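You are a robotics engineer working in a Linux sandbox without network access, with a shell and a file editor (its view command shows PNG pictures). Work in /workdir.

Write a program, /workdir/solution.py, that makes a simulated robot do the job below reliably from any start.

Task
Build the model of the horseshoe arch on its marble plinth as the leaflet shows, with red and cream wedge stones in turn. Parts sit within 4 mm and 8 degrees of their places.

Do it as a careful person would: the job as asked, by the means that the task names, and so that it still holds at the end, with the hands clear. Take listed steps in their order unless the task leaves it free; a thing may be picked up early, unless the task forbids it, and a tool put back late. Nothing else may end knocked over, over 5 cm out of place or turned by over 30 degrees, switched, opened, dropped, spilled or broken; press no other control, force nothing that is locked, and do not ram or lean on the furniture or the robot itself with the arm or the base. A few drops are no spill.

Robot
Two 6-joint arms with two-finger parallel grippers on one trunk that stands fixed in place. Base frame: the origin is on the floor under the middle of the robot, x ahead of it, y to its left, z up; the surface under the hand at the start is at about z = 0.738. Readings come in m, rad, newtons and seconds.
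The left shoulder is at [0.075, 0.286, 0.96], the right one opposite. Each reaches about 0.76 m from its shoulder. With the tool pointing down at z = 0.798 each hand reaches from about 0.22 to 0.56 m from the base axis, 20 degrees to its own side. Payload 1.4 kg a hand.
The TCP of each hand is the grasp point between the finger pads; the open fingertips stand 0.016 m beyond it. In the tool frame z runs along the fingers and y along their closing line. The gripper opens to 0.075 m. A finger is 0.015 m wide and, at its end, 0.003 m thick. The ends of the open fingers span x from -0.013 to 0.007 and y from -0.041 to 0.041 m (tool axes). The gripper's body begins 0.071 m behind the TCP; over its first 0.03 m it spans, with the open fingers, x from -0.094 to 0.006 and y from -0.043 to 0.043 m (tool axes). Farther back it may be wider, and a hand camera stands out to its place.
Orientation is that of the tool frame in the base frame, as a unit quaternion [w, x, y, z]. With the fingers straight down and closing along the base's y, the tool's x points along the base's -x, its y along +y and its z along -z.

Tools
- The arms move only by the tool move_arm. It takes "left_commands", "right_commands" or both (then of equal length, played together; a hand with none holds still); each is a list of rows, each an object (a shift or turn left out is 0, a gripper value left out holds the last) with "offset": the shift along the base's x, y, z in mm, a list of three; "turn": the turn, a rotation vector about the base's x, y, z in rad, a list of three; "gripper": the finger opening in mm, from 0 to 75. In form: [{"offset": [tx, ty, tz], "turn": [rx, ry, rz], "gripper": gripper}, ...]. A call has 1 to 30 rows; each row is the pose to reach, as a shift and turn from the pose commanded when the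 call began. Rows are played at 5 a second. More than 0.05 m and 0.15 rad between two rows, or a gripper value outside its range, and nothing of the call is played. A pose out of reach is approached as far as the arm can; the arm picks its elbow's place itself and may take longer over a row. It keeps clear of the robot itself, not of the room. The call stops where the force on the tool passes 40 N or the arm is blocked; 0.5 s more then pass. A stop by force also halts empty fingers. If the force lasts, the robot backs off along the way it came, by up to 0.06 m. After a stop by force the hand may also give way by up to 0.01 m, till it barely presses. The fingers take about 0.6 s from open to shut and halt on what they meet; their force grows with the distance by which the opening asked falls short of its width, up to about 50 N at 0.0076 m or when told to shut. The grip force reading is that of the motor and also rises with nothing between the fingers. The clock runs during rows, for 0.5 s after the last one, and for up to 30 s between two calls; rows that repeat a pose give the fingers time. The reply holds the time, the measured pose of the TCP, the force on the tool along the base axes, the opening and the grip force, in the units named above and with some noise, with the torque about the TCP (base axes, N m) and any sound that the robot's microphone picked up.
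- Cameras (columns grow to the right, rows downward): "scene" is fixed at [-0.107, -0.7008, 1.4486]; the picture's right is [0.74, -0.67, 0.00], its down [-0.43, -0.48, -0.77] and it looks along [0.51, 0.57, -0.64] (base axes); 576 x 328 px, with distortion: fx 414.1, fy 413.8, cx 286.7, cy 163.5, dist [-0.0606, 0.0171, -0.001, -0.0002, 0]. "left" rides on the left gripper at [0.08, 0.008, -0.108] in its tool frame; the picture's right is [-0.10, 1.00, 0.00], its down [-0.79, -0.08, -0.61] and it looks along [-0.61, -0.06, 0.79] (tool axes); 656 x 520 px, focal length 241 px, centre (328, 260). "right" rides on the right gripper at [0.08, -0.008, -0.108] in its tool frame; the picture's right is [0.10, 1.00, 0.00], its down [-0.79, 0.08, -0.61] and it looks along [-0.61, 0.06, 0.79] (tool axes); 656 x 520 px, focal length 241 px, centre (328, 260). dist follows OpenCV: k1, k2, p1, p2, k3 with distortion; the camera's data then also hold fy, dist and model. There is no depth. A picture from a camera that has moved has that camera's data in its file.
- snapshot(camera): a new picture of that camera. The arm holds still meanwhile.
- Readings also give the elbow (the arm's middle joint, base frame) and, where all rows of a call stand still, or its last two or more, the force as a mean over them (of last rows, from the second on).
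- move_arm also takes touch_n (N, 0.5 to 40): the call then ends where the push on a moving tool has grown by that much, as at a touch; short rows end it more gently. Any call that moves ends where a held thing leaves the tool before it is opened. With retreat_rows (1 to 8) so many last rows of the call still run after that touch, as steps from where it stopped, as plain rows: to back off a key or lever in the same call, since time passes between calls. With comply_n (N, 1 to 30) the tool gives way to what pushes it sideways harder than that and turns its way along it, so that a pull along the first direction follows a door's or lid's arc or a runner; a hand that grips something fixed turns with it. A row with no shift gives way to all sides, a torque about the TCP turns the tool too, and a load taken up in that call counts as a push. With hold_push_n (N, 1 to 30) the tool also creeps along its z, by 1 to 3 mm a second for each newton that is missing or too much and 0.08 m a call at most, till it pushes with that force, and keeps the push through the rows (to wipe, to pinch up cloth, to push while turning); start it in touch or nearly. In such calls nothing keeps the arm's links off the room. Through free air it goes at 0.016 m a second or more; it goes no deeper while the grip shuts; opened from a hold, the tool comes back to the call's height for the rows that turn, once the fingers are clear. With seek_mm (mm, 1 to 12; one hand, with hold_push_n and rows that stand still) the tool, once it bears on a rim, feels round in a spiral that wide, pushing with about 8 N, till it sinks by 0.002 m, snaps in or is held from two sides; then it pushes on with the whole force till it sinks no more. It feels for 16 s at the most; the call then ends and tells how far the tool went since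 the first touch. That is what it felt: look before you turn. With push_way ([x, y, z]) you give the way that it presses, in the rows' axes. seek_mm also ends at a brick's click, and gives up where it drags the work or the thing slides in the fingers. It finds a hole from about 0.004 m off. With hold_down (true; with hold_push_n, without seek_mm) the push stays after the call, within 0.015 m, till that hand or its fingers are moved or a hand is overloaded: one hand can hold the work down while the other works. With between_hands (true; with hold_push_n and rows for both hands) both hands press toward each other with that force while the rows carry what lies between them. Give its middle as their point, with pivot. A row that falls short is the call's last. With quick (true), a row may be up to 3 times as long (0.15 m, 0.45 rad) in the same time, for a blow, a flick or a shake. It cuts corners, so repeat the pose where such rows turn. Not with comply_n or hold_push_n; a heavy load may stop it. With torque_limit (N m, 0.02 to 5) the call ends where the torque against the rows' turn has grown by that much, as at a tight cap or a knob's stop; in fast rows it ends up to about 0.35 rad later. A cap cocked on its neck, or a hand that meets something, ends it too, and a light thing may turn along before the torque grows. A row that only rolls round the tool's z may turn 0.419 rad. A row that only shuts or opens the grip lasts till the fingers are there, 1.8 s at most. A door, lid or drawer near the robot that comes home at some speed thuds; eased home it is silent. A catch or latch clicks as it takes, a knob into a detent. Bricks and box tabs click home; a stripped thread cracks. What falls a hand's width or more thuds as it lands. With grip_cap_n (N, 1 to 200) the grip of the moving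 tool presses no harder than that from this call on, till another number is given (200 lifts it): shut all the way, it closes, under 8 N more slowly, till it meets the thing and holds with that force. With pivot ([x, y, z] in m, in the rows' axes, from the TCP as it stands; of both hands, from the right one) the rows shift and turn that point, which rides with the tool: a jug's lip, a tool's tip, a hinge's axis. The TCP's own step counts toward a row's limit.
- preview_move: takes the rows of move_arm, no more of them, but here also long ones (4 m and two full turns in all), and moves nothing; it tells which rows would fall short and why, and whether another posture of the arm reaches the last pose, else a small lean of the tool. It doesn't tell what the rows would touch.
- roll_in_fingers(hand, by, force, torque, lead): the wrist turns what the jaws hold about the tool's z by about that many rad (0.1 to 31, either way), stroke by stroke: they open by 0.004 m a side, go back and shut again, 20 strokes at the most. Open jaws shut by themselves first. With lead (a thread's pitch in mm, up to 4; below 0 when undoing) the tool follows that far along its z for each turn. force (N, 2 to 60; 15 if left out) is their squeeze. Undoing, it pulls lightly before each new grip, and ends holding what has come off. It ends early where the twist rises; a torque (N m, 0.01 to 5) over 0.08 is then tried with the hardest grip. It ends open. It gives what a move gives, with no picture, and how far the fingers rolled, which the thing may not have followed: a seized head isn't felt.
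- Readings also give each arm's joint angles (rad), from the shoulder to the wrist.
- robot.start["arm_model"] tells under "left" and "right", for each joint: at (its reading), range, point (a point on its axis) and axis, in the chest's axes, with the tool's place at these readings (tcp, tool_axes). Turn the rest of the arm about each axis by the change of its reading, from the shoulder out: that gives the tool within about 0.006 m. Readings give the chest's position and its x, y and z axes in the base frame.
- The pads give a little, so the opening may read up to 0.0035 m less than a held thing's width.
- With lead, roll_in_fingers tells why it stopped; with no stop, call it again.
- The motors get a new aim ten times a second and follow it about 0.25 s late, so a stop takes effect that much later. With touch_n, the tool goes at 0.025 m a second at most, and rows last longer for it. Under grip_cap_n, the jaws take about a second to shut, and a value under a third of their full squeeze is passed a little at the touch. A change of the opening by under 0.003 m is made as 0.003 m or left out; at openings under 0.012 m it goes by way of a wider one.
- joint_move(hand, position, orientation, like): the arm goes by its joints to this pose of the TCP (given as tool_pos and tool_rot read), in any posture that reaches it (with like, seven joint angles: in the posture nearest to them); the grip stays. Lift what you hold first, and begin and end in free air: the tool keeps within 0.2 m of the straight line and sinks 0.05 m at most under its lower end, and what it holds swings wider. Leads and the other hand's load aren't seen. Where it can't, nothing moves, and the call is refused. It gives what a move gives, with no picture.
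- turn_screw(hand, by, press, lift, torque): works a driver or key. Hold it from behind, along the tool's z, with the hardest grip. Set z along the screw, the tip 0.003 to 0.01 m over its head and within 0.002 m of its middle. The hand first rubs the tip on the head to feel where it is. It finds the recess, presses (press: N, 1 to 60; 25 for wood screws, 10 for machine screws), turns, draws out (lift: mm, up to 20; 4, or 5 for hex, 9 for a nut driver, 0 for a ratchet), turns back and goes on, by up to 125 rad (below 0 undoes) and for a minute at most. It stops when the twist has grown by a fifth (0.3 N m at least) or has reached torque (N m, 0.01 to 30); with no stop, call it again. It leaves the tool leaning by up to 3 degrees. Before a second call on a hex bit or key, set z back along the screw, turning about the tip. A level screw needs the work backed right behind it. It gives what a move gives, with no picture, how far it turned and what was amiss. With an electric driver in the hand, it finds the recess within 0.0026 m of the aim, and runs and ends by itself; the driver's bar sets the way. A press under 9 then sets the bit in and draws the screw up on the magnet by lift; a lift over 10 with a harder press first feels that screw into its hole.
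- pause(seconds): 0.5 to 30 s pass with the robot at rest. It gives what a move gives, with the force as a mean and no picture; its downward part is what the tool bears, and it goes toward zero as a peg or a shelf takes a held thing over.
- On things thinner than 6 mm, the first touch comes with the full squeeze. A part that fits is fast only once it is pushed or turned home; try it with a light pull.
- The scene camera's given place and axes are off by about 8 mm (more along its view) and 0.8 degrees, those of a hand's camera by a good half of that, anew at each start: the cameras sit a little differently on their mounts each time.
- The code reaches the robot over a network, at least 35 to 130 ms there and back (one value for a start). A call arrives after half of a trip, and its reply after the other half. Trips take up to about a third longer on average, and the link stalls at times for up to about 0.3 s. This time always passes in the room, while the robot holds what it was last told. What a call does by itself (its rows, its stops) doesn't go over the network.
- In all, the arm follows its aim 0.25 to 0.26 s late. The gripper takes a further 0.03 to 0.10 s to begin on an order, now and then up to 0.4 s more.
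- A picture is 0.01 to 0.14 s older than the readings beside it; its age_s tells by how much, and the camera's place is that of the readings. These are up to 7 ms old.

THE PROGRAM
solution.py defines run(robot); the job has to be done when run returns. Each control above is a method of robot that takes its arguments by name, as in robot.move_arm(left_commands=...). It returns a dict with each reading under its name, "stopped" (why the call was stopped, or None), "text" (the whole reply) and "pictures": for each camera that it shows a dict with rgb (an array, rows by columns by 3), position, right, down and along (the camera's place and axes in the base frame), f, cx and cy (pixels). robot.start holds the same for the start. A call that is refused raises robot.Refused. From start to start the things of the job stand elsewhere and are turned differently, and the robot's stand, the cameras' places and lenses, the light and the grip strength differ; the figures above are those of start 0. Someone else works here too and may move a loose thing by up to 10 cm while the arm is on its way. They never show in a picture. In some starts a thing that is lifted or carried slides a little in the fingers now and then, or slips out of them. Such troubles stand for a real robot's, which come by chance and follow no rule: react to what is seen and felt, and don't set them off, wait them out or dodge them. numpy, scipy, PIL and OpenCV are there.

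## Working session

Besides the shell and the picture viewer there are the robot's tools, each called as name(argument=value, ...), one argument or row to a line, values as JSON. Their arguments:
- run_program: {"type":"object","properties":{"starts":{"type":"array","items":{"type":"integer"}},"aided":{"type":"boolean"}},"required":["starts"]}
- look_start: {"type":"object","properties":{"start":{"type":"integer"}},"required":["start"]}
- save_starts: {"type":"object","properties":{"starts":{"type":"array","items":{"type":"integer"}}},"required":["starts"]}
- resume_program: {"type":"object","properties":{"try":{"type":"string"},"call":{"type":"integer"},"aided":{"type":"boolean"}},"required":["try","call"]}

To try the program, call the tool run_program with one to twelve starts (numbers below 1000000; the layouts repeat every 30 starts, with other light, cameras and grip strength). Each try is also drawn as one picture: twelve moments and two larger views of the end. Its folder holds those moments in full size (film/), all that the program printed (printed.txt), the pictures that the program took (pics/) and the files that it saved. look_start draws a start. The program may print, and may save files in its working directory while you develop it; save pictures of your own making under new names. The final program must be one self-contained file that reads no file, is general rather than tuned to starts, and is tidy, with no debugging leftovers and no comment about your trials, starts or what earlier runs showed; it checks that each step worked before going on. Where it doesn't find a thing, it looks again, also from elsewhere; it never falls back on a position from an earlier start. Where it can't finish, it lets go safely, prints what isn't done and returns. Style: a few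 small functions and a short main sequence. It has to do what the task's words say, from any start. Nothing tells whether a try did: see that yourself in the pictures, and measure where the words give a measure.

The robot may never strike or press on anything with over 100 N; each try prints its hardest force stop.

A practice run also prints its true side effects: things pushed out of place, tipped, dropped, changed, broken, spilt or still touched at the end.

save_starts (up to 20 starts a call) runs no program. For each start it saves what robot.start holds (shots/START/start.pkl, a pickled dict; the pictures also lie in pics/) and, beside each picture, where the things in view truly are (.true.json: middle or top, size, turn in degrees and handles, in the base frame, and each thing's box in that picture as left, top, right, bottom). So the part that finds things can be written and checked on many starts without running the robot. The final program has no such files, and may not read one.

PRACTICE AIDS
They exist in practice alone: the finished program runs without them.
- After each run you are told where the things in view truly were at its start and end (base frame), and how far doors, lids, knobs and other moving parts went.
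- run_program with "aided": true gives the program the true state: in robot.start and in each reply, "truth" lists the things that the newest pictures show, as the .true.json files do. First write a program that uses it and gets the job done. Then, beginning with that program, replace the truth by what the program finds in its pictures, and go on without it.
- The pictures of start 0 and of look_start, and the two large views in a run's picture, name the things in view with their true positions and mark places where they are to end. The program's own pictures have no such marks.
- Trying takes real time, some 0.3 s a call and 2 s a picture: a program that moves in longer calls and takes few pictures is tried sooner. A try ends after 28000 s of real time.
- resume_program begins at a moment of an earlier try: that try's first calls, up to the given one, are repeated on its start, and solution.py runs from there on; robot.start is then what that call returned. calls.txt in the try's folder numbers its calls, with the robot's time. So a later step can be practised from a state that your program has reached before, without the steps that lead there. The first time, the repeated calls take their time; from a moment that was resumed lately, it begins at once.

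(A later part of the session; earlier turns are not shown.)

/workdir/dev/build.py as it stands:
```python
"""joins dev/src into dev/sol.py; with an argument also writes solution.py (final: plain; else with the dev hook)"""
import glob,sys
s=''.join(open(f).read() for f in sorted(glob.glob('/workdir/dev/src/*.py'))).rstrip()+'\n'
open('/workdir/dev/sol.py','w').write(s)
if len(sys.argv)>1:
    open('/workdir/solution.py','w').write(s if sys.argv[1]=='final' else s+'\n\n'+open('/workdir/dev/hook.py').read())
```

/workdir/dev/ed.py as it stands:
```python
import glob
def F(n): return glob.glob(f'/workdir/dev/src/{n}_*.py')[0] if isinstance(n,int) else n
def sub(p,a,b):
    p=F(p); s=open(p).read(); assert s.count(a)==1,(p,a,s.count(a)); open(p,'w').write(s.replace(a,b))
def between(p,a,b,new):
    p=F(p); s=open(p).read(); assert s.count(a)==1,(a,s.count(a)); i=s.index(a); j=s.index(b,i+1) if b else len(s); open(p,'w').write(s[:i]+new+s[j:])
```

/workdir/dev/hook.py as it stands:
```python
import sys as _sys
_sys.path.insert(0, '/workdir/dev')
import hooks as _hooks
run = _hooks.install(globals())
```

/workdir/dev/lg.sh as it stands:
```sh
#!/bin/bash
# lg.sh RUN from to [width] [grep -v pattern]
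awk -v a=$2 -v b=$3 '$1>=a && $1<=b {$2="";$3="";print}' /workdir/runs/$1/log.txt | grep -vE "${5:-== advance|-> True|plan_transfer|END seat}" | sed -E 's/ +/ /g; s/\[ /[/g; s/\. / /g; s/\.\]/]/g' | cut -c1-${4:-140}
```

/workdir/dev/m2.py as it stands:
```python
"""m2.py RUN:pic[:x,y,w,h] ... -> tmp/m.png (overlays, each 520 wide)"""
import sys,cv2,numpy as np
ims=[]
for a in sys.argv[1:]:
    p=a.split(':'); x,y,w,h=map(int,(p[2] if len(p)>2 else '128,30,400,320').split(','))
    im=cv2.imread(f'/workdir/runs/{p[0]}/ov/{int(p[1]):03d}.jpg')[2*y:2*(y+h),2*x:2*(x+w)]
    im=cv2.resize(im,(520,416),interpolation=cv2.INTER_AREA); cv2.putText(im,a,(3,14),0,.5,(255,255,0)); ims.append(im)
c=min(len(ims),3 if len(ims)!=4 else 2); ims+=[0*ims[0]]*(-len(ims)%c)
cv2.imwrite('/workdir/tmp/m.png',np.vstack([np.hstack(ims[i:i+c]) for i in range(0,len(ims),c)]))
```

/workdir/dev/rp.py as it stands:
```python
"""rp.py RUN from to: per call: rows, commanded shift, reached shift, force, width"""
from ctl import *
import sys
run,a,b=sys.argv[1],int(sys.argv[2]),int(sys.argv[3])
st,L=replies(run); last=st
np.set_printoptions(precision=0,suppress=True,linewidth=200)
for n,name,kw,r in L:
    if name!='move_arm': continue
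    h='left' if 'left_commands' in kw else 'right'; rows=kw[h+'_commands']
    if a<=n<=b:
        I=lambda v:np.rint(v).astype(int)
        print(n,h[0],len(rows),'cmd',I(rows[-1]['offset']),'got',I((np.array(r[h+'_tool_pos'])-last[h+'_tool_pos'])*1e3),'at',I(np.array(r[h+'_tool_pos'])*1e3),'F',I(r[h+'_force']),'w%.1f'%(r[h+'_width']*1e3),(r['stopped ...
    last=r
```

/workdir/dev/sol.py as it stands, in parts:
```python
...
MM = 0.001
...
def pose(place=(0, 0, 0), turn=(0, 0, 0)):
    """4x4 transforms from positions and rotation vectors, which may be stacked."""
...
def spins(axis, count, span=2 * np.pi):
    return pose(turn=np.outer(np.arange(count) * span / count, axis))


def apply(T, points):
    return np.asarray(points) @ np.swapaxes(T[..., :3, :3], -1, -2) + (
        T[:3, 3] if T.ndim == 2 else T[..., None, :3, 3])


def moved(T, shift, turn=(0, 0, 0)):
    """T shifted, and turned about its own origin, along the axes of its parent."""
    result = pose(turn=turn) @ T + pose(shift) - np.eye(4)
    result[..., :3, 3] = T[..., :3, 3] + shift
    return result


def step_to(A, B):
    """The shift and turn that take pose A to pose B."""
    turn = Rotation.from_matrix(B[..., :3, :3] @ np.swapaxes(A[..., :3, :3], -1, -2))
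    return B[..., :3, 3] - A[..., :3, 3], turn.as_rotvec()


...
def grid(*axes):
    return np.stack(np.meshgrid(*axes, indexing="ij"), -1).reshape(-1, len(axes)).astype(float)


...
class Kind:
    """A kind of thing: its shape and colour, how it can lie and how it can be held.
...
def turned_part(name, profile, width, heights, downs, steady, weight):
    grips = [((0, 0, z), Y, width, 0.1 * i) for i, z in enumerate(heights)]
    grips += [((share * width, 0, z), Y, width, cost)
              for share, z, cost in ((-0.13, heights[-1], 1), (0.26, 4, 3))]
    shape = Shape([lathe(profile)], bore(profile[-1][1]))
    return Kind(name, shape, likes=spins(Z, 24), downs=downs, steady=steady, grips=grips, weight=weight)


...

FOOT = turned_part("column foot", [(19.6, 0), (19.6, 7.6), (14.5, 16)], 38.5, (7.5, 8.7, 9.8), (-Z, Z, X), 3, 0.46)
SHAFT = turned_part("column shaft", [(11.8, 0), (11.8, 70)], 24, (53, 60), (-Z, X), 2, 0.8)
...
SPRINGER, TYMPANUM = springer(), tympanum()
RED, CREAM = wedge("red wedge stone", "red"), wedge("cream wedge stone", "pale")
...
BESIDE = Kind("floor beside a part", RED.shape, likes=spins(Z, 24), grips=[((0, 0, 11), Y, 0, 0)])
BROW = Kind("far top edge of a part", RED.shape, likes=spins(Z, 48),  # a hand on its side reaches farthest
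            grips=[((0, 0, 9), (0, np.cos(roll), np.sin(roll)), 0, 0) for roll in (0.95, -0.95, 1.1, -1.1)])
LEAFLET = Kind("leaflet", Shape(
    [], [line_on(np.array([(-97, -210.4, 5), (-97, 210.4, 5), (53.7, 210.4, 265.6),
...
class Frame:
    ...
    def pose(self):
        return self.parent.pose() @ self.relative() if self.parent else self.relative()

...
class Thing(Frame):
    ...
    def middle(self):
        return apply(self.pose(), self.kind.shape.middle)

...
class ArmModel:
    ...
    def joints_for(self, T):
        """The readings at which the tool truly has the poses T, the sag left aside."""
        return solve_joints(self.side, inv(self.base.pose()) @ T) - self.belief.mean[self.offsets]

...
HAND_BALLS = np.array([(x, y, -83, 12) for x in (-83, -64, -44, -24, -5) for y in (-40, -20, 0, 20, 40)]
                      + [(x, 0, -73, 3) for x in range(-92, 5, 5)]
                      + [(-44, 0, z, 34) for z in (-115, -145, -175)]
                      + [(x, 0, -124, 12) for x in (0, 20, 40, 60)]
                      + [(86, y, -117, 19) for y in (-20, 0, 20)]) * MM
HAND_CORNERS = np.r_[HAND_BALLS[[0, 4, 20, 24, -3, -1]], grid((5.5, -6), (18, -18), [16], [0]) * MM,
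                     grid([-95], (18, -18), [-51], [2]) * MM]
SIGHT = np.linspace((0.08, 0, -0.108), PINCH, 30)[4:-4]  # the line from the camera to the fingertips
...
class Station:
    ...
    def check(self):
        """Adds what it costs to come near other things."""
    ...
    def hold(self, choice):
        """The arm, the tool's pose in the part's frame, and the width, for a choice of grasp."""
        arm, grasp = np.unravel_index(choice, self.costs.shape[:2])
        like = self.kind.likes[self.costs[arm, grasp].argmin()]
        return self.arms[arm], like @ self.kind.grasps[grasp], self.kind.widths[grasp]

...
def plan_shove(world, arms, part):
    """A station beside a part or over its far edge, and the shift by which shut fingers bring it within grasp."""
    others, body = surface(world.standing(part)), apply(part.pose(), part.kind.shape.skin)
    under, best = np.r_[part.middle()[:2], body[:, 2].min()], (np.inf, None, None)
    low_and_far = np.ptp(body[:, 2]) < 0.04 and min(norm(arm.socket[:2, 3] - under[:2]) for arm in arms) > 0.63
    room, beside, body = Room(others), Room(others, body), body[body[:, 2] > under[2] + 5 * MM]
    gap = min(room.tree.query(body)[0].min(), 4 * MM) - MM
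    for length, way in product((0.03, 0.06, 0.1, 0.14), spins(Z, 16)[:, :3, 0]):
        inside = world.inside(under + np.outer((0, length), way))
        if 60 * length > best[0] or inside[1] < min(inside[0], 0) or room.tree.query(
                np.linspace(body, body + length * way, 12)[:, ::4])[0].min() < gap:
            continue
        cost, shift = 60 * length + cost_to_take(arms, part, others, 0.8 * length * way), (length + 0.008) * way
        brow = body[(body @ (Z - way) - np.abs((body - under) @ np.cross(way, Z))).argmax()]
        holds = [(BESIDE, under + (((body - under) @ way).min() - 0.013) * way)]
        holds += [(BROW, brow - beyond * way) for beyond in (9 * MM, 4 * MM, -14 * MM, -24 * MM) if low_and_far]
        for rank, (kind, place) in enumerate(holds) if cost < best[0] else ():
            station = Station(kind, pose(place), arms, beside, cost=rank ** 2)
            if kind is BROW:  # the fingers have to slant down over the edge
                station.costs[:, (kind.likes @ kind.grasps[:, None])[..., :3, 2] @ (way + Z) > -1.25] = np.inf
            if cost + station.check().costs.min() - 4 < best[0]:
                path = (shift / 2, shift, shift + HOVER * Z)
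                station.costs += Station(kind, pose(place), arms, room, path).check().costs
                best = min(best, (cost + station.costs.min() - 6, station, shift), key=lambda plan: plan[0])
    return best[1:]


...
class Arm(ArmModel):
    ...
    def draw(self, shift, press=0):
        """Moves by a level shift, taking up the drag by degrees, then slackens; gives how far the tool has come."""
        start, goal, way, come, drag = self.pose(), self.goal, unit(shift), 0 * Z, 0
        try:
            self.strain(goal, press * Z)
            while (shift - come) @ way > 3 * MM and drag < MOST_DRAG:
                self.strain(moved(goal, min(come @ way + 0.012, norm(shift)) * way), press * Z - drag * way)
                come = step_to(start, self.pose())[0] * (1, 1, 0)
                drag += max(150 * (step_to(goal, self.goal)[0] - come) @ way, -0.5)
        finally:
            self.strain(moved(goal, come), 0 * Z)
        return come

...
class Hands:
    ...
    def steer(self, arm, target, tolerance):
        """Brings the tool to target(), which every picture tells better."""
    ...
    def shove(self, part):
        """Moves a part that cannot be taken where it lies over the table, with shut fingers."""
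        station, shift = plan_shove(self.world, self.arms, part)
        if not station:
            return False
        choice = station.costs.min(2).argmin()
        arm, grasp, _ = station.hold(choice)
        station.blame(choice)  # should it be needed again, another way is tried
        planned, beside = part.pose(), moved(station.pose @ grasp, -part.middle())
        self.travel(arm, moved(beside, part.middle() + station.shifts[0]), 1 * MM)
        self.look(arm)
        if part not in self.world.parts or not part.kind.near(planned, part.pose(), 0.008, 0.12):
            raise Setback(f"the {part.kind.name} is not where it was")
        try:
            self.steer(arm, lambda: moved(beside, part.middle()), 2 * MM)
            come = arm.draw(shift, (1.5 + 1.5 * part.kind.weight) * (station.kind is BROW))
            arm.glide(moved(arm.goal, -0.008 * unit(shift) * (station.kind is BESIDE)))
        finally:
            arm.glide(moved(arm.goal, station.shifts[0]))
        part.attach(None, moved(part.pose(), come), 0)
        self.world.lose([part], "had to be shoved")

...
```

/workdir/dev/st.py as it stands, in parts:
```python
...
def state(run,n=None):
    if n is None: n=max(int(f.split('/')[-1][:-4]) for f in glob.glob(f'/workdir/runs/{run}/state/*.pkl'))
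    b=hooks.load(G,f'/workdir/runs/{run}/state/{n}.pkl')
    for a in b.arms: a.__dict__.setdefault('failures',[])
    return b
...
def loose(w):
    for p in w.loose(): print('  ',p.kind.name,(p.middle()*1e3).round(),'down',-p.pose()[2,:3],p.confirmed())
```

```bash
cd /workdir; for d in shots/20[0-9][0-9]; do rm -f $d/start.pkl $d/pics/*.png; done; cd dev; export OMP_NUM_THREADS=1; python - <<'E'
from ed import *
between(20,'BROW = Kind(','LEAFLET = Kind','BROW = brow()\n')
sub(20,'''FOOT = turned_part(''','''def brow():
    """An edge of a part's top, with the lowest corner of the shut fingertips just over it."""
    rolls = (0.95, -0.95, 1.1, -1.1, 1.25, -1.25)  # a hand on its side reaches farthest
    kind = Kind("top edge of a part", RED.shape, likes=spins(Z, 48),
                grips=[((0, 0, 0), (0, np.cos(roll), np.sin(roll)), 0, 0) for roll in rolls])
    corners = apply(kind.grasps, grid((5.5, -6), (3.5, -3.5), [16]) * MM)
    kind.grasps = moved(kind.grasps, 3 * MM * Z - corners[np.arange(len(corners)), corners[..., 2].argmin(1)])
    return kind


FOOT = turned_part(''')
between(50,"        holds += [(BROW","        for rank, (kind","""        holds += [(BROW, brow - beyond * MM * way) for beyond in (13, 8) if low_and_far]
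        holds += [(BROW, np.r_[part.pose()[:2, 3], brow[2]] - 3 * MM * way)] * bool(low_and_far)  # in the bore
""")
between(50,"                station.costs[:, (kind.likes","            if cost + station.check()","""                slant = -(kind.likes @ kind.grasps[:, None])[..., :3, 2] @ (way + Z)
                station.costs += np.where(slant > 1.25, 40 * (1.38 - slant).clip(0), np.inf)
""")
sub(50,'''HAND_CORNERS = np.r_[HAND_BALLS[[0, 4, 20, 24, -3, -1]], grid((5.5, -6), (18, -18), [16], [0]) * MM,
                     grid([-95], (18, -18), [-51], [2]) * MM]''','''HAND_CORNERS = np.r_[HAND_BALLS[[0, 4, 20, 24, -3, -1]], grid((5.5, -6), (15, -15), [16], [0]) * MM,
                     grid([-95], (15, -15), [-51], [2]) * MM]''')
E
python build.py x; cat > t30.py <<'E'
from st import *
for a in sys.argv[1:]:
  run,n=(a.split(':')+[None])[:2]; b=state(run,n and int(n)); w=b.world
  for part in w.loose():
    r=min(norm(a.socket[:2,3]-part.middle()[:2]) for a in b.arms)
    if r>0.7:
        t=time.time(); st,sh=plan_shove(w,b.arms,part)
        if st: arm,g,_=st.hold(st.costs.min(2).argmin())
        print(run,part.kind.name,(part.middle()*1e3).round(),'r %.3f'%r,st and (st.kind.name[:8],'%.1f'%st.costs.min(),sh*1e3,(st.pose[:3,3]-part.middle())*1e3,'pitch %.0f'%np.degrees(np.arcsin(-g[2,2])),np.degrees(arm.joints_for(st.pose@g))),'%.0fs'%(time.time()-t))
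E
python t30.py 057_start317 057_start322:249
```

```text
057_start317 column foot [ 799. -287.  746.] r 0.739 ('top edge', '17.9', array([-99.8, -41.3,   0. ]), array([2.8, 1.1, 7.7]), 'pitch 27', array([ -0.7,  87.2,  37.6,  -1. ,  70.1, -98.3])) 2s
057_start322 column foot [754. 125. 746.] r 0.716 ('top edge', '6.2', array([-35.1,  14.5,   0. ]), array([ 25.3, -10.6,   8. ]), 'pitch 35', array([  15.3,   82.5,   41.1,    0.2,   84.1, -102.6])) 4s
057_start322 column foot [750.  -8. 746.] r 0.749 ('top edge', '17.6', array([-99.8,  41.3,   0. ]), array([ 2.8, -1.1,  8. ]), 'pitch 27', array([21.1, 86.2, 39.1, -9.3, 95.8, 92.8])) 4s
057_start322 column shaft [ 809. -270.  773.] r 0.749 None 1s
```

resume_program(
  try="057_start317",
  call=195,
)

```text
start 317: the program ran to its end; ended at 620 s after 94 calls; force stops 0; side effects: none; picture: runs/064_start317/film.png
truly, at the start (base frame, m): marble plinth middle [0.583, 0.015, 0.829], turned 83.0 degrees; column foot middle [0.679, 0.044, 0.757], turned 171.0 degrees; column shaft middle [0.744, 0.372, 0.784], turned -96.0 degrees; column capital middle [0.636, 0.28, 0.762], turned 6.0 degrees; springer block middle [0.726, 0.451, 0.767], turned -11.0 degrees; column foot middle [0.793, -0.294, 0.757], turned 124.0 degrees; column shaft middle [0.631, -0.16, 0.784], turned -5.0 degrees; column capital middle [0.438, -0.372, 0.762], turned -148.0 degrees; springer block middle [0.546, -0.435, 0.767], turned -23.0 degrees; tympanum panel middle [0.534, 0.465, 0.794], turned -165.0 degrees; red wedge stone middle [0.526, 0.276, 0.762], turned -85.0 degrees; cream wedge stone middle [0.569, -0.191, 0.762], turned -108.0 degrees; red wedge stone middle [0.653, 0.206, 0.762], turned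 -122.0 degrees; cream wedge stone middle [0.481, -0.289, 0.762], turned -103.0 degrees; red wedge stone middle [0.463, -0.021, 0.762], turned -64.0 degrees; cream wedge stone middle [0.523, 0.2, 0.762], turned -122.0 degrees
truly, at the end (base frame, m): marble plinth middle [0.475, 0.033, 0.829], turned 83.0 degrees; column foot middle [0.483, 0.104, 0.779], turned -164.0 degrees; column shaft middle [0.744, 0.372, 0.784], turned -96.0 degrees; column capital middle [0.636, 0.28, 0.762], turned 6.0 degrees; springer block middle [0.726, 0.451, 0.767], turned -11.0 degrees; column foot middle [0.465, -0.039, 0.779], turned 161.0 degrees; column shaft middle [0.631, -0.16, 0.784], turned -5.0 degrees; column capital middle [0.438, -0.372, 0.762], turned -148.0 degrees; springer block middle [0.546, -0.435, 0.767], turned -23.0 degrees; tympanum panel middle [0.534, 0.465, 0.794], turned -165.0 degrees; red wedge stone middle [0.526, 0.276, 0.762], turned -85.0 degrees; cream wedge stone middle [0.569, -0.191, 0.762], turned -108.0 degrees; red wedge stone middle [0.653, 0.206, 0.762], turned -122.0 degrees; cream wedge stone middle [0.481, -0.289, 0.762], turned -103.0 degrees; red wedge stone middle [0.648, 0.38, 0.762], turned -1.0 degrees; cream wedge stone middle [0.523, 0.2, 0.762], turned -122.0 degrees
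3 setbacks; calls 289 pics 26 cpu 29 MB 353 real 144; stopped by dev
```

resume_program(
  try="057_start322",
  call=316,
)

```text
start 322: the program ran to its end; ended at 882 s after 65 calls; force stops 0; side effects: none; picture: runs/065_start322/film.png
truly, at the start (base frame, m): marble plinth middle [0.626, 0.005, 0.829], turned -86.0 degrees; column foot middle [0.755, 0.135, 0.757], turned -124.0 degrees; column shaft middle [0.625, 0.485, 0.784], turned -159.0 degrees; column capital middle [0.777, 0.429, 0.761], turned 61.0 degrees; springer block middle [0.618, 0.359, 0.767], turned 2.0 degrees; column foot middle [0.753, 0.003, 0.757], turned -14.0 degrees; column shaft middle [0.816, -0.258, 0.784], turned -137.0 degrees; column capital middle [0.624, -0.358, 0.761], turned 91.0 degrees; springer block middle [0.739, -0.371, 0.767], turned 2.0 degrees; tympanum panel middle [0.514, 0.312, 0.794], turned -116.0 degrees; red wedge stone middle [0.485, 0.1, 0.762], turned -83.0 degrees; cream wedge stone middle [0.618, -0.221, 0.762], turned -85.0 degrees; red wedge stone middle [0.678, 0.273, 0.762], turned -58.0 degrees; cream wedge stone middle [0.672, -0.184, 0.762], turned -93.0 degrees; red wedge stone middle [0.508, -0.092, 0.762], turned -117.0 degrees; cream wedge stone middle [0.639, 0.196, 0.762], turned -98.0 degrees
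truly, at the end (base frame, m): marble plinth middle [0.487, -0.002, 0.829], turned -87.0 degrees; column foot middle [0.483, 0.07, 0.779], turned -137.0 degrees; column shaft middle [0.625, 0.485, 0.784], turned -159.0 degrees; column capital middle [0.753, 0.437, 0.761], turned 60.0 degrees; column foot middle [0.678, 0.041, 0.757], turned -13.0 degrees; column shaft middle [0.816, -0.258, 0.784], turned -137.0 degrees; column capital middle [0.624, -0.358, 0.761], turned 91.0 degrees; springer block middle [0.739, -0.371, 0.767], turned 2.0 degrees; tympanum panel middle [0.514, 0.312, 0.794], turned -116.0 degrees; cream wedge stone middle [0.618, -0.221, 0.762], turned -85.0 degrees; red wedge stone middle [0.678, 0.273, 0.762], turned -58.0 degrees; cream wedge stone middle [0.672, -0.184, 0.762], turned -93.0 degrees; red wedge stone middle [0.551, -0.182, 0.762], turned -179.0 degrees; red wedge stone middle [0.691, -0.276, 0.762], turned -53.0 degrees; cream wedge stone middle [0.553, -0.254, 0.762], turned -177.0 degrees; red wedge stone middle [0.484, -0.197, 0.762], turned -85.0 degrees
4 setbacks; calls 381 pics 15 cpu 40 MB 464 real 522; stopped by dev
```

```bash
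cd /workdir/dev; for r in 059_start317 060_start322; do grep -E " shove |SETB| pick |pic.*w0.0 n18 foo" ../runs/$r/log.txt | cut -c1-110; done
```

```text
grep: ../runs/059_start317/log.txt: No such file or directory
grep: ../runs/060_start322/log.txt: No such file or directory
```

```bash
cd /workdir/dev; for r in 064_start317 065_start322; do grep -E " shove |SETB| pick |pic.*w0.0 n18 foo" ../runs/$r/log.txt | cut -c1-110; done;  python m2.py 064_start317:2 065_start322:2 065_start322:7
```

```text
 195   426    1   shove foot[ 799. -287.] 
 198   439    4    pic1 r off [ 3.5 -7.6  1.4] [  0.   4. -12.] w0.0 n18 foo 0.83/1.0  
 200   444    4    pic2 r off [ 0.2 -0.4  1.2] [ 2. -5.  1.] w0.0 n18 foo 0.75/0.9  
 210   462    4    !! SETBACK the column foot had to be shoved
 214   470    6   shove foot[ 799. -286.] 
 216   476   10    pic5 r off [ 3.3 -2.7 -2. ] [ 5.  9. -4.] w0.0 n18 foo 0.84/1.0 LOW leaflet[858.  -9.] 
 218   483   10    pic6 r off [ 0.2 -2.3  0.4] [ 1.  3. -4.] w0.0 n18 foo 0.73/0.9  
 220   486   10    pic7 r off [-0.7 -2.  -1.3] [ 0.  6. -4.] w0.0 n18 foo 0.73/0.8  
 231   506   10    !! SETBACK the column foot had to be shoved
 235   513   13   shove foot[ 780. -288.] 
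 237   522   21    pic10 r off [ 5.6 -0.9 -2.6] [1. 9. 3.] w0.0 n18 foo 0.82/1.0  
 239   530   21    pic11 r off [-2.2 -2.3 -2.2] [ 2.  3. -1.] w0.0 n18 foo 0.74/0.9  
 241   534   21    pic12 r off [ 0.  -0.4 -1.2] [-1.  3. -1.] w0.0 n18 foo 0.72/0.9  
 250   550   21    !! SETBACK the column foot had to be shoved
 254   557   24  pick St(foot [ 730. -284.  738.]) 472 right tilt 48 grip [0.  0.  9.8] w38 cost 4.2 q [ 1. 79
 316   717    1   shove foot[749.  -8.] 
 318   727    6    pic1 l off [-0.2 -2.1  5.1] [-0. -7. -6.] w0.0 n18 foo 0.77/1.0  
 320   732    6    pic2 l off [-1.4  0.2 -4.3] [3. 8. 3.] w0.0 n18 foo 0.65/0.8  
 322   735    6    pic3 l off [-0.1  0.1 -2.4] [2. 1. 1.] w0.0 n18 foo 0.68/0.8  
 332   754    6    !! SETBACK the column foot had to be shoved
 336   764   10   shove foot[749.  -7.] 
 338   773   17    pic6 l off [1.4 1.7 7.2] [-3. -6.  6.] w0.0 n18 foo 0.75/1.0 sha 0.70/0.9  
 340   780   17    pic7 l off [ 0.5  2.8 -0.2] [-2.  1.  3.] w0.0 n18 foo 0.73/0.8 sha 0.74/0.8 LOW springer[ 
 342   784   17    pic8 l off [-1. -0. -4.] [ 0. -0. -1.] w0.0 n18 foo 0.74/0.8 sha 0.55/0.8  
 353   805   18    !! SETBACK the column foot had to be shoved
 357   813   21   shove foot[739.  -0.] 
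 359   826   31    pic11 l off [-2.2 -3.1  4.5] [-2. -1. -2.] w0.0 n18 foo 0.73/1.0 sha 0.67/0.9 LOW springer[
 361   833   31    pic12 l off [-3.5  2.  -6.6] [ 3.  8. -1.] w0.0 n18 foo 0.72/0.9 sha 0.68/0.8 LOW springer[
 363   837   31    pic13 l off [-3.6 -0.8 -5.4] [ 5. 10. -2.] w0.0 n18 foo 0.64/0.9 sha 0.71/0.8 LOW springer[
 364   839   31    !! SETBACK the hand does not get to its place
 364   839   32   shove foot[739.  -0.] 
 367   855   40    pic14 l off [ 3.8 -4.9  9.5] [-4. -8. -6.] w0.0 n18 foo 0.76/1.0  
 369   860   40    pic15 l off [ 0.9  0.9 -0.9] [2. 3. 1.] w0.0 n18 foo 0.68/0.7  
 381   882   40    !! SETBACK the column foot had to be shoved
```

View /workdir/tmp/m.png

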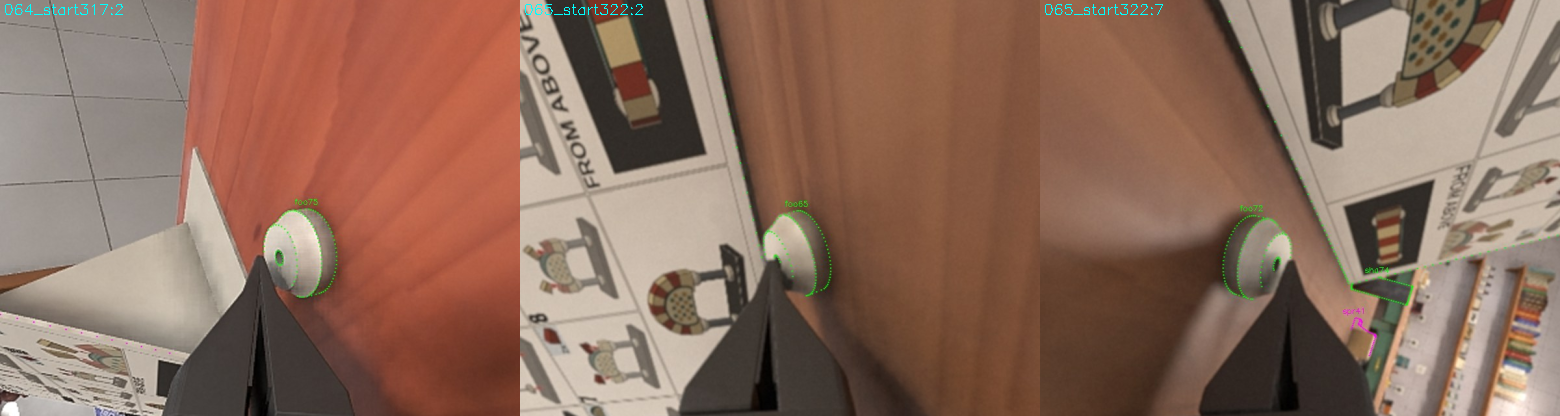

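```bash
cd /workdir/dev; export OMP_NUM_THREADS=1; python - <<'E'
from ed import *
sub(60,"(1.5 + 1.5 * part.kind.weight) * (station.kind is BROW)","(2.5 + 1.5 * part.kind.weight) * (station.kind is BROW)")
sub(60,"""                drag += max(150 * (step_to(goal, self.goal)[0] - come) @ way, -0.5)
""","""                drag += max(150 * (step_to(goal, self.goal)[0] - come) @ way, -0.5)
                if press and (goal - self.pose())[2, 3] > 0.012:  # slipped off what it pressed on
                    break
""")
sub(50,"for beyond in (13, 8) if","for beyond in (13, 8, 4) if")
sub(50,"cost=rank ** 2)","cost=2 * rank)")
E
python build.py x; python t30.py 057_start317 057_start322:249
```

```text
057_start317 column foot [ 799. -287.  746.] r 0.739 ('top edge', '16.9', array([-99.8, -41.3,   0. ]), array([2.8, 1.1, 7.7]), 'pitch 27', array([ -0.7,  87.2,  37.6,  -1. ,  70.1, -98.3])) 2s
057_start322 column foot [754. 125. 746.] r 0.716 ('top edge', '7.2', array([-35.1,  14.5,   0. ]), array([ 25.3, -10.6,   8. ]), 'pitch 35', array([  15.3,   82.5,   41.1,    0.2,   84.1, -102.6])) 7s
057_start322 column foot [750.  -8. 746.] r 0.749 ('top edge', '16.6', array([-99.8,  41.3,   0. ]), array([ 2.8, -1.1,  8. ]), 'pitch 27', array([21.1, 86.2, 39.1, -9.3, 95.8, 92.8])) 6s
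057_start322 column shaft [ 809. -270.  773.] r 0.749 None 1s
```

resume_program(
  try="057_start322",
  call=316,
)

```text
start 322: the program ran to its end; ended at 911 s after 62 calls; force stops 0; side effects: none; picture: runs/066_start322/film.png
truly, at the start (base frame, m): marble plinth middle [0.626, 0.005, 0.829], turned -86.0 degrees; column foot middle [0.755, 0.135, 0.757], turned -124.0 degrees; column shaft middle [0.625, 0.485, 0.784], turned -159.0 degrees; column capital middle [0.777, 0.429, 0.761], turned 61.0 degrees; springer block middle [0.618, 0.359, 0.767], turned 2.0 degrees; column foot middle [0.753, 0.003, 0.757], turned -14.0 degrees; column shaft middle [0.816, -0.258, 0.784], turned -137.0 degrees; column capital middle [0.624, -0.358, 0.761], turned 91.0 degrees; springer block middle [0.739, -0.371, 0.767], turned 2.0 degrees; tympanum panel middle [0.514, 0.312, 0.794], turned -116.0 degrees; red wedge stone middle [0.485, 0.1, 0.762], turned -83.0 degrees; cream wedge stone middle [0.618, -0.221, 0.762], turned -85.0 degrees; red wedge stone middle [0.678, 0.273, 0.762], turned -58.0 degrees; cream wedge stone middle [0.672, -0.184, 0.762], turned -93.0 degrees; red wedge stone middle [0.508, -0.092, 0.762], turned -117.0 degrees; cream wedge stone middle [0.639, 0.196, 0.762], turned -98.0 degrees
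truly, at the end (base frame, m): marble plinth middle [0.487, -0.002, 0.829], turned -87.0 degrees; column foot middle [0.483, 0.07, 0.779], turned -137.0 degrees; column shaft middle [0.625, 0.485, 0.784], turned -159.0 degrees; column capital middle [0.753, 0.437, 0.761], turned 60.0 degrees; column foot middle [0.645, 0.054, 0.757], turned -11.0 degrees; column shaft middle [0.816, -0.258, 0.784], turned -137.0 degrees; column capital middle [0.624, -0.358, 0.761], turned 91.0 degrees; springer block middle [0.739, -0.371, 0.767], turned 2.0 degrees; tympanum panel middle [0.514, 0.312, 0.794], turned -116.0 degrees; cream wedge stone middle [0.618, -0.221, 0.762], turned -85.0 degrees; red wedge stone middle [0.678, 0.273, 0.762], turned -58.0 degrees; cream wedge stone middle [0.672, -0.184, 0.762], turned -93.0 degrees; red wedge stone middle [0.551, -0.182, 0.762], turned -179.0 degrees; red wedge stone middle [0.691, -0.276, 0.762], turned -53.0 degrees; cream wedge stone middle [0.553, -0.254, 0.762], turned -177.0 degrees; red wedge stone middle [0.484, -0.197, 0.762], turned -85.0 degrees
4 setbacks; calls 378 pics 15 cpu 55 MB 480 real 178; stopped by dev
```

```bash
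cd /workdir/dev; r=$(ls ../runs | tail -1); echo $r; grep -E " shove |SETB| pick |pic.*w0.0 n18 foo" ../runs/$r/log.txt | cut -c1-110; python rp.py $r 321 334
```

```text
066_start322
 316   717    1   shove foot[749.  -8.] 
 318   728    7    pic1 l off [ 0.  -2.2  4.3] [ 3. -6. -5.] w0.0 n18 foo 0.77/1.0  
 320   732    7    pic2 l off [-0.   0.6 -1.7] [2. 2. 3.] w0.0 n18 foo 0.66/0.9  
 326   743    7    !! SETBACK the column foot had to be shoved
 331   761   11   shove foot[749.  -7.] 
 334   780   21    pic5 l off [1.7 3.3 3.8] [-3.  0. 11.] w0.0 n18 foo 0.74/1.0 sha 0.69/0.9  
 336   787   21    pic6 l off [-0.8 -0.5  0.9] [-3.  1. -2.] w0.0 n18 foo 0.73/0.9 sha 0.71/0.8  
 343   800   21    !! SETBACK the column foot had to be shoved
 348   817   26   shove foot[735.   1.] 
 351   840   40    pic9 l off [2.5 3.4 4.2] [ 7. -4.  8.] w0.0 n18 foo 0.73/1.0 sha 0.54/0.8 LOW springer[ 745
 353   847   40    pic10 l off [-4.5 -2.5 -2.8] [-3.  5. -2.] w0.0 n18 foo 0.62/0.7 sha 0.68/0.8  
 355   850   40    pic11 l off [-5.1 -2.3 -7.7] [ 2. 13. -4.] w0.0 n18 foo 0.63/0.6 cre 0.61/0.2 LOW springer[
 357   854   40    pic12 l off [-3.1 -2.1 -6.1] [ 3. 12. -3.] w0.0 n18 foo 0.40/0.6 sha 0.74/0.8 LOW foot[735.
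 359   858   40    pic13 l off [-2.6  0.1 -6.3] [ 4.  6. -1.] w0.0 n18 foo 0.52/0.6 cre 0.77/0.2  
 360   860   40    !! SETBACK the hand does not get to its place
 360   860   40   shove foot[735.   1.] 
 363   883   55    pic14 l off [ 6.  -4.5  5.2] [ -0. -13.  -6.] w0.0 n18 foo 0.78/1.0  
 365   888   55    pic15 l off [ 0.1 -0.5  2. ] [-1. -1. -2.] w0.0 n18 foo 0.68/0.7  
 378   911   55    !! SETBACK the column foot had to be shoved
321 l 6 cmd [-15   8 -44] got [-1  2 -5] at [742  10 786] F [ 3 -1  0] w0.0  
322 l 8 cmd [-12   5   1] got [-10   5   1] at [732  15 787] F [13 -6 -2] w0.0  
323 l 8 cmd [-12   5   1] got [-16   7 -15] at [715  22 772] F [ 7 -2 -4] w0.0  
324 l 6 cmd [12 -2 43] got [ 0  1 16] at [715  23 788] F [ 5 -2 -2] w0.0  
325 l 2 cmd [-1 -2 -2] got [-1 -1  0] at [714  22 788] F [ 2 -1 -2] w0.0  
326 l 7 cmd [ 0  0 40] got [ 1  0 39] at [715  22 826] F [ 2 -1  0] w0.0  
327 l 18 cmd [-150   60  144] got [-148   63  145] at [567  84 971] F [12 -6  3] w0.0  
329 l 19 cmd [-377  436   67] got [-378  433   71] at [ 189  517 1042] F [ 2  0 -2] w0.0  
330 r 19 cmd [371 445 -60] got [368 443 -56] at [580 -79 988] F [-8 -3 -3] w0.0  
332 r 19 cmd [-378 -443   62] got [-376 -440   58] at [ 204 -518 1046] F [ 1 -2 -1] w0.0  
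333 l 29 cmd [ 551 -516 -208] got [ 552 -513 -205] at [740   4 836] F [-4  2  1] w0.0  
```

```bash
cd /workdir/dev; export OMP_NUM_THREADS=1; python - <<'E'
from ed import *
sub(50,"40 * (1.38 - slant).clip(0)","100 * (1.39 - slant).clip(0)")
sub(60,"self.steer(arm, lambda: moved(beside, part.middle()), 2 * MM)","self.steer(arm, lambda: moved(beside, part.middle()), 3 * MM)")
E
python build.py x; python t30.py 057_start317 057_start322:249
```

```text
057_start317 column foot [ 799. -287.  746.] r 0.739 ('top edge', '20.0', array([-99.8, -41.3,   0. ]), array([2.8, 1.1, 7.7]), 'pitch 27', array([ -0.7,  87.2,  37.6,  -1. ,  70.1, -98.3])) 3s
057_start322 column foot [754. 125. 746.] r 0.716 ('top edge', '7.2', array([-35.1,  14.5,   0. ]), array([ 25.3, -10.6,   8. ]), 'pitch 35', array([  15.3,   82.5,   41.1,    0.2,   84.1, -102.6])) 7s
057_start322 column foot [750.  -8. 746.] r 0.749 ('top edge', '17.5', array([-99.8, -41.3,   0. ]), array([2.8, 1.1, 8. ]), 'pitch 32', array([ 21.2,  88. ,  32.3,  -0.8,  89.3, 104. ])) 6s
057_start322 column shaft [ 809. -270.  773.] r 0.749 None 1s
```

resume_program(
  try="057_start322",
  call=316,
)

```text
start 322: the program ran to its end; ended at 884 s after 58 calls; force stops 0; side effects: arch foot1 is still touched; picture: runs/067_start322/film.png
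truly, at the start (base frame, m): marble plinth middle [0.626, 0.005, 0.829], turned -86.0 degrees; column foot middle [0.755, 0.135, 0.757], turned -124.0 degrees; column shaft middle [0.625, 0.485, 0.784], turned -159.0 degrees; column capital middle [0.777, 0.429, 0.761], turned 61.0 degrees; springer block middle [0.618, 0.359, 0.767], turned 2.0 degrees; column foot middle [0.753, 0.003, 0.757], turned -14.0 degrees; column shaft middle [0.816, -0.258, 0.784], turned -137.0 degrees; column capital middle [0.624, -0.358, 0.761], turned 91.0 degrees; springer block middle [0.739, -0.371, 0.767], turned 2.0 degrees; tympanum panel middle [0.514, 0.312, 0.794], turned -116.0 degrees; red wedge stone middle [0.485, 0.1, 0.762], turned -83.0 degrees; cream wedge stone middle [0.618, -0.221, 0.762], turned -85.0 degrees; red wedge stone middle [0.678, 0.273, 0.762], turned -58.0 degrees; cream wedge stone middle [0.672, -0.184, 0.762], turned -93.0 degrees; red wedge stone middle [0.508, -0.092, 0.762], turned -117.0 degrees; cream wedge stone middle [0.639, 0.196, 0.762], turned -98.0 degrees
truly, at the end (base frame, m): marble plinth middle [0.487, -0.002, 0.829], turned -87.0 degrees; column foot middle [0.483, 0.07, 0.779], turned -137.0 degrees; column shaft middle [0.625, 0.485, 0.784], turned -159.0 degrees; column capital middle [0.753, 0.437, 0.761], turned 60.0 degrees; springer block middle [0.618, 0.359, 0.767], turned 2.0 degrees; column foot middle [0.691, 0.052, 0.79], turned -15.0 degrees; column shaft middle [0.816, -0.258, 0.784], turned -137.0 degrees; column capital middle [0.624, -0.358, 0.761], turned 91.0 degrees; springer block middle [0.739, -0.371, 0.767], turned 2.0 degrees; tympanum panel middle [0.514, 0.312, 0.794], turned -116.0 degrees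; red wedge stone middle [0.579, 0.26, 0.762], turned 1.0 degrees; cream wedge stone middle [0.618, -0.221, 0.762], turned -85.0 degrees; cream wedge stone middle [0.672, -0.184, 0.762], turned -93.0 degrees; red wedge stone middle [0.551, -0.182, 0.762], turned -179.0 degrees; cream wedge stone middle [0.639, 0.196, 0.762], turned -98.0 degrees; red wedge stone middle [0.691, -0.276, 0.762], turned -53.0 degrees
3 setbacks; calls 374 pics 16 cpu 39 MB 656 real 124; stopped by dev
```

```bash
cd /workdir/dev; r=$(ls ../runs | tail -1); echo $r; grep -E " shove |SETB| pick |pic.*w0.0 n18 foo" ../runs/$r/log.txt | cut -c1-90
```

```text
067_start322
 316   717    1   shove foot[749.  -8.] 
 318   728    7    pic1 l off [-1.7 -3.   5.6] [  3. -11.  -9.] w0.0 n18 foo 0.77/1.0  
 320   732    7    pic2 l off [-4.3 -0.1 -0.9] [-2.  8. -4.] w0.0 n18 foo 0.75/0.6  
 321   735    7    !! SETBACK the hand does not get to its place
 321   735    7   shove foot[749.  -8.] 
 324   747   12    pic3 l off [6.5 3.8 5.7] [ 3. -4. 12.] w0.0 n18 foo 0.75/1.0 sha 0.66/0
 326   752   12    pic4 l off [-0.3  0.2  0.1] [-4.  1. -1.] w0.0 n18 foo 0.74/0.9 sha 0.7
 334   766   12    !! SETBACK the column foot had to be shoved
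 339   783   16   shove foot[733.   2.] 
 342   807   31    pic7 l off [1.8 2.1 5.5] [-2.  4. 11.] w0.0 n18 foo 0.76/1.0 sha 0.45/0
 344   814   32    pic8 l off [-2.9 -1.3 -2.7] [ 4.  5. -3.] w0.0 n18 foo 0.61/0.6 sha 0.6
 346   818   32    pic9 l off [-3.1 -0.4 -6.6] [ 4. 13. -1.] w0.0 n18 foo 0.57/0.6 sha 0.7
 348   822   32    pic10 l off [-1.5  0.5 -3.4] [ 3. 10.  1.] w0.0 n18 foo 0.60/0.6 sha 0.
 358   840   32    !! SETBACK the column foot had to be shoved
 364   865   38  pick St(foot [692.  43. 738.]) 172 left tilt 48 grip [ 0.  -0.   9.8] w38
```

```bash
cd /workdir/dev; export OMP_NUM_THREADS=1; ls ../runs/057_start314/state | sort -n | tail -4 | tr '\n' ' '; ./lg.sh 057_start314 400 440 150 | grep -v END | head -40; python - <<'E'
from st import *
b=state('057_start314'); loose(b.world); print([p.pose()[:3] for p in b.world.loose(TYMPANUM)])
E
python m2.py 057_start314:$(ls ../runs/057_start314/ov | tail -1 | sed 's/.jpg//')
```

```text
377.pkl 397.pkl 406.pkl 409.pkl 400 pic118 l off [-1.9 4.1 4.7] [-0 1 9] w50.8 n18 tym 0.86/0.8 red 0.71/0.8
403 pic119 l off [-0.8 0.7 0.4] [-0 -0 5] w50.8 n18 tym 0.82/1.0 red 0.76/1.0
406 pic120 l off [-2 1.1 -6.8] [1 3 0] w37.0 n18 tym 0.82/0.9 red 0.67/0.9 load [-0.2 -0 0.2 -2.8 -2.8 -3.6]
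406 -> [[St(tympanum [753 224 771]) St(tympanum [468 18 878])] [180]]
406 place St(tympanum [468 18 878]) 180 left tilt 66 grip [0.8 -0 58.3] w37 cost 3.7 q [51 37 76 49 153 71]
409 forget tympanum[699 227]
409 !! SETBACK the tympanum panel slipped out of the fingers
409 PRINT Setback: the tympanum panel slipped out of the fingers
409 look_at [699 227 763]
411 pic121 l off [0.3 1.6 -4.1] [2 -1 -2] w50.6 n18 mar 0.78/0.1 spr 0.73/0.4 cap 0.59/0.4
411 look_at [699 276 756]
413 pic122 l off [-1.1 -0.9 0.7] [10 -3 0] w50.6 n18 mar 0.77/0.2 red 0.86/0.3 tym 0.82/1.0
413 inspect [springer[410 -16] springer[528 52]]
413 look_at [469 18 888] [left right] [345 235 1008]
415 pic123 l off [1.8 2.2 -1.8] [1 0 6] w50.6 n18 mar 0.67/0.4 spr 0.81/1.0 cap 0.61/0.5
415 arch s6[0.3,-0.,,0.2]0m77 s7[-0.4,-0.1,-0.2]0m81
415 -> [[] []]
415 free tympanum[699 275]
415 make_room tympanum[699 275]
415 blockers [left right] tympanum[699 275]
415 -> []
415 -> False
415 shove tympanum[699 275]
415 -> False
415 -> False
416 PRINT Not in place: tympanum panel, red wedge stone, red wedge stone, cream wedge stone, cream wedge stone, red wedge stone, red wedge stone, crea
   cream wedge stone [346.  70. 751.] down [ 1.  -0.  -0.2] True
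   cream wedge stone [532. 164. 751.] down [ 1.  -0.  -0.2] True
   cream wedge stone [292.   8. 751.] down [ 1.  -0.  -0.2] True
   cream wedge stone [ 347. -110.  751.] down [ 1.  -0.  -0.2] True
   red wedge stone [ 396. -157.  751.] down [ 1.  -0.  -0.2] True
   red wedge stone [ 437. -237.  751.] down [ 1.  -0.  -0.2] True
   red wedge stone [705. 120. 751.] down [ 1.  -0.  -0.2] True
   red wedge stone [490. 242. 751.] down [ 1.  -0.  -0.2] True
   red wedge stone [ 259. -119.  751.] down [ 1.  -0.  -0.2] True
[]
```

View /workdir/tmp/m.png

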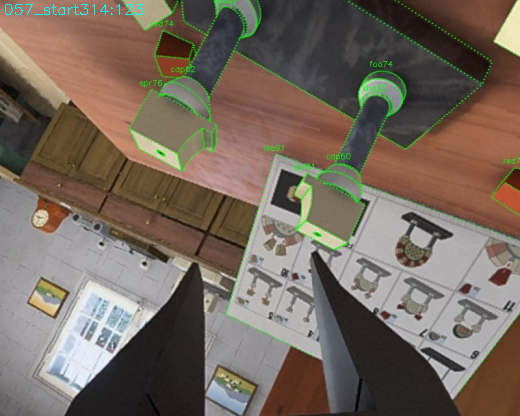

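```bash
cd /workdir/dev; sed -n '/^class World/,$p' src/40_finding.py | sed -n '1,60p'; grep -n -A22 "def lose" src/40_finding.py; grep -n -A12 "def inside" src/40_finding.py; grep -n "def \|^class " src/40_finding.py | tr '\n' ';' | cut -c1-2500
```

```text
class World:
    """The things on the table, kept up to date by every picture."""

    def __init__(self):
        self.belief = Belief()
        self.plinth = self.leaflet = self.cells = None
        self.parts, self.expected = [], dict(STOCK)
        self.ground, self.reserved = [], []  # where the table is known to be, and is to be kept free
        self.lost_at = []
        self.upset = False  # whether parts may lie otherwise than they were laid out

    def things(self):
        return [thing for thing in (self.plinth, self.leaflet) if thing] + self.parts

    def standing(self, but=None):
        return [thing for thing in self.things() if thing.parent in (None, self.plinth) and thing is not but]

    def loose(self, kind=None):
        return [part for part in self.parts if not part.parent and kind in (None, part.kind)]

    def missing(self):
        return [kind for kind, count in self.expected.items()
                if sum(part.kind is kind and part.confirmed() for part in self.parts) < count]

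    def inside(self, points):
        """How far the points lie within the piece of table over which the things were laid out."""
        sides = ConvexHull(self.ground).equations
        return -(points[:, :2] @ sides[:, :2].T + sides[:, 2]).max(1)

    def model_shows(self):
        """Whether the last picture, on the whole, bore out the plinth and what is built on it."""
        return sum(thing.share * (thing.match - FAIR_MATCH) for thing in self.things()
                   if self.plinth in (thing, thing.parent) and thing.match is not None) >= 0

    def forget(self, part):
        if part.confirmed():
            self.lost_at.append(np.r_[part.middle()[:2], TABLE + 0.025])
        self.parts.remove(part)
        self.belief.release(part.slot)

    def lose(self, parts, why):
        for part in parts:
            if part in self.parts:
                self.forget(part)
        self.upset = True
        raise Setback(f"the {parts[0].kind.name} {why}")

    def note_drag(self, x, shift):
        """Notes that the plinth was moved by the shift at the point x of its long axis."""
        point, pivot = apply(self.plinth.pose(), np.outer((x, x - np.sign(x) * np.hypot(x, 0.13)), X))
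        axis = unit(point + shift - pivot) * np.sign(x)
        self.plinth.attach(None, pose(point + shift - x * axis, np.arctan2(axis[1], axis[0]) * Z), 4 * ON_TABLE)

    def hidden(self, point, eye):
        before = point + 0.025 * unit(eye - point)
        return any(thing.kind.shape.hides(apply(back, eye), apply(back, [before]), 0)[0]
                   for thing in self.standing() if norm(thing.middle() - point) > 0.07
                   for back in [inv(thing.pose())])

    def outlines(self, view, things, root):
193:    def lose(self, parts, why):
194-        for part in parts:
195-            if part in self.parts:
196-                self.forget(part)
197-        self.upset = True
198-        raise Setback(f"the {parts[0].kind.name} {why}")
199-
200-    def note_drag(self, x, shift):
201-        """Notes that the plinth was moved by the shift at the point x of its long axis."""
202-        point, pivot = apply(self.plinth.pose(), np.outer((x, x - np.sign(x) * np.hypot(x, 0.13)), X))
203-        axis = unit(point + shift - pivot) * np.sign(x)
204-        self.plinth.attach(None, pose(point + shift - x * axis, np.arctan2(axis[1], axis[0]) * Z), 4 * ON_TABLE)
205-
206-    def hidden(self, point, eye):
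207-        before = point + 0.025 * unit(eye - point)
208-        return any(thing.kind.shape.hides(apply(back, eye), apply(back, [before]), 0)[0]
209-                   for thing in self.standing() if norm(thing.middle() - point) > 0.07
210-                   for back in [inv(thing.pose())])
211-
212-    def outlines(self, view, things, root):
213-        """For each thing in sight: pixels, normals, flow for the whitened errors, and weights."""
214-        view.refresh()
215-        shapes = [(thing, thing.kind.shape, inv(thing.pose())) for thing in self.things()]
177:    def inside(self, points):
178-        """How far the points lie within the piece of table over which the things were laid out."""
179-        sides = ConvexHull(self.ground).equations
180-        return -(points[:, :2] @ sides[:, :2].T + sides[:, 2]).max(1)
181-
182-    def model_shows(self):
183-        """Whether the last picture, on the whole, bore out the plinth and what is built on it."""
184-        return sum(thing.share * (thing.match - FAIR_MATCH) for thing in self.things()
185-                   if self.plinth in (thing, thing.parent) and thing.match is not None) >= 0
186-
187-    def forget(self, part):
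188-        if part.confirmed():
189-            self.lost_at.append(np.r_[part.middle()[:2], TABLE + 0.025])
8:def rim(kind, T, gap):;18:def has_colour(view, redness, kind, T):;26:def without_spots(values):;32:class Finder:;35:    def __init__(self, view, known):;45:    def cover(self, shape, T):;55:    def redness_at(self, points):;58:    def refine(self, kind, T, sigma, stages):;74:    def large_thing(self, kind, poses, shifts, sigma):;87:    def blobs(self, cells):;101:    def slide(self, kind, T, edges):;113:    def looks_like(self, kind, T):;123:    def fits(self, kind, rest, place):;136:    def part(self, place, lyings, may_lean):;153:class World:;156:    def __init__(self):;164:    def things(self):;167:    def standing(self, but=None):;170:    def loose(self, kind=None):;173:    def missing(self):;177:    def inside(self, points):;182:    def model_shows(self):;187:    def forget(self, part):;193:    def lose(self, parts, why):;200:    def note_drag(self, x, shift):;206:    def hidden(self, point, eye):;212:    def outlines(self, view, things, root):;228:    def align(self, view, things):;259:    def realign(self, view, thing, *doubts):;273:    def find_plinth(self, view):;296:    def find_leaflet(self, view):;308:    def find_parts(self, view, doubted):;321:    def find_strays(self, view):;331:    def find_in_groove(self, view, seat):;342:    def identify(self, finder, place, lyings):;352:    def enter(self, kind, T, score):;368:    def observe(self, arm, picture):;
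```

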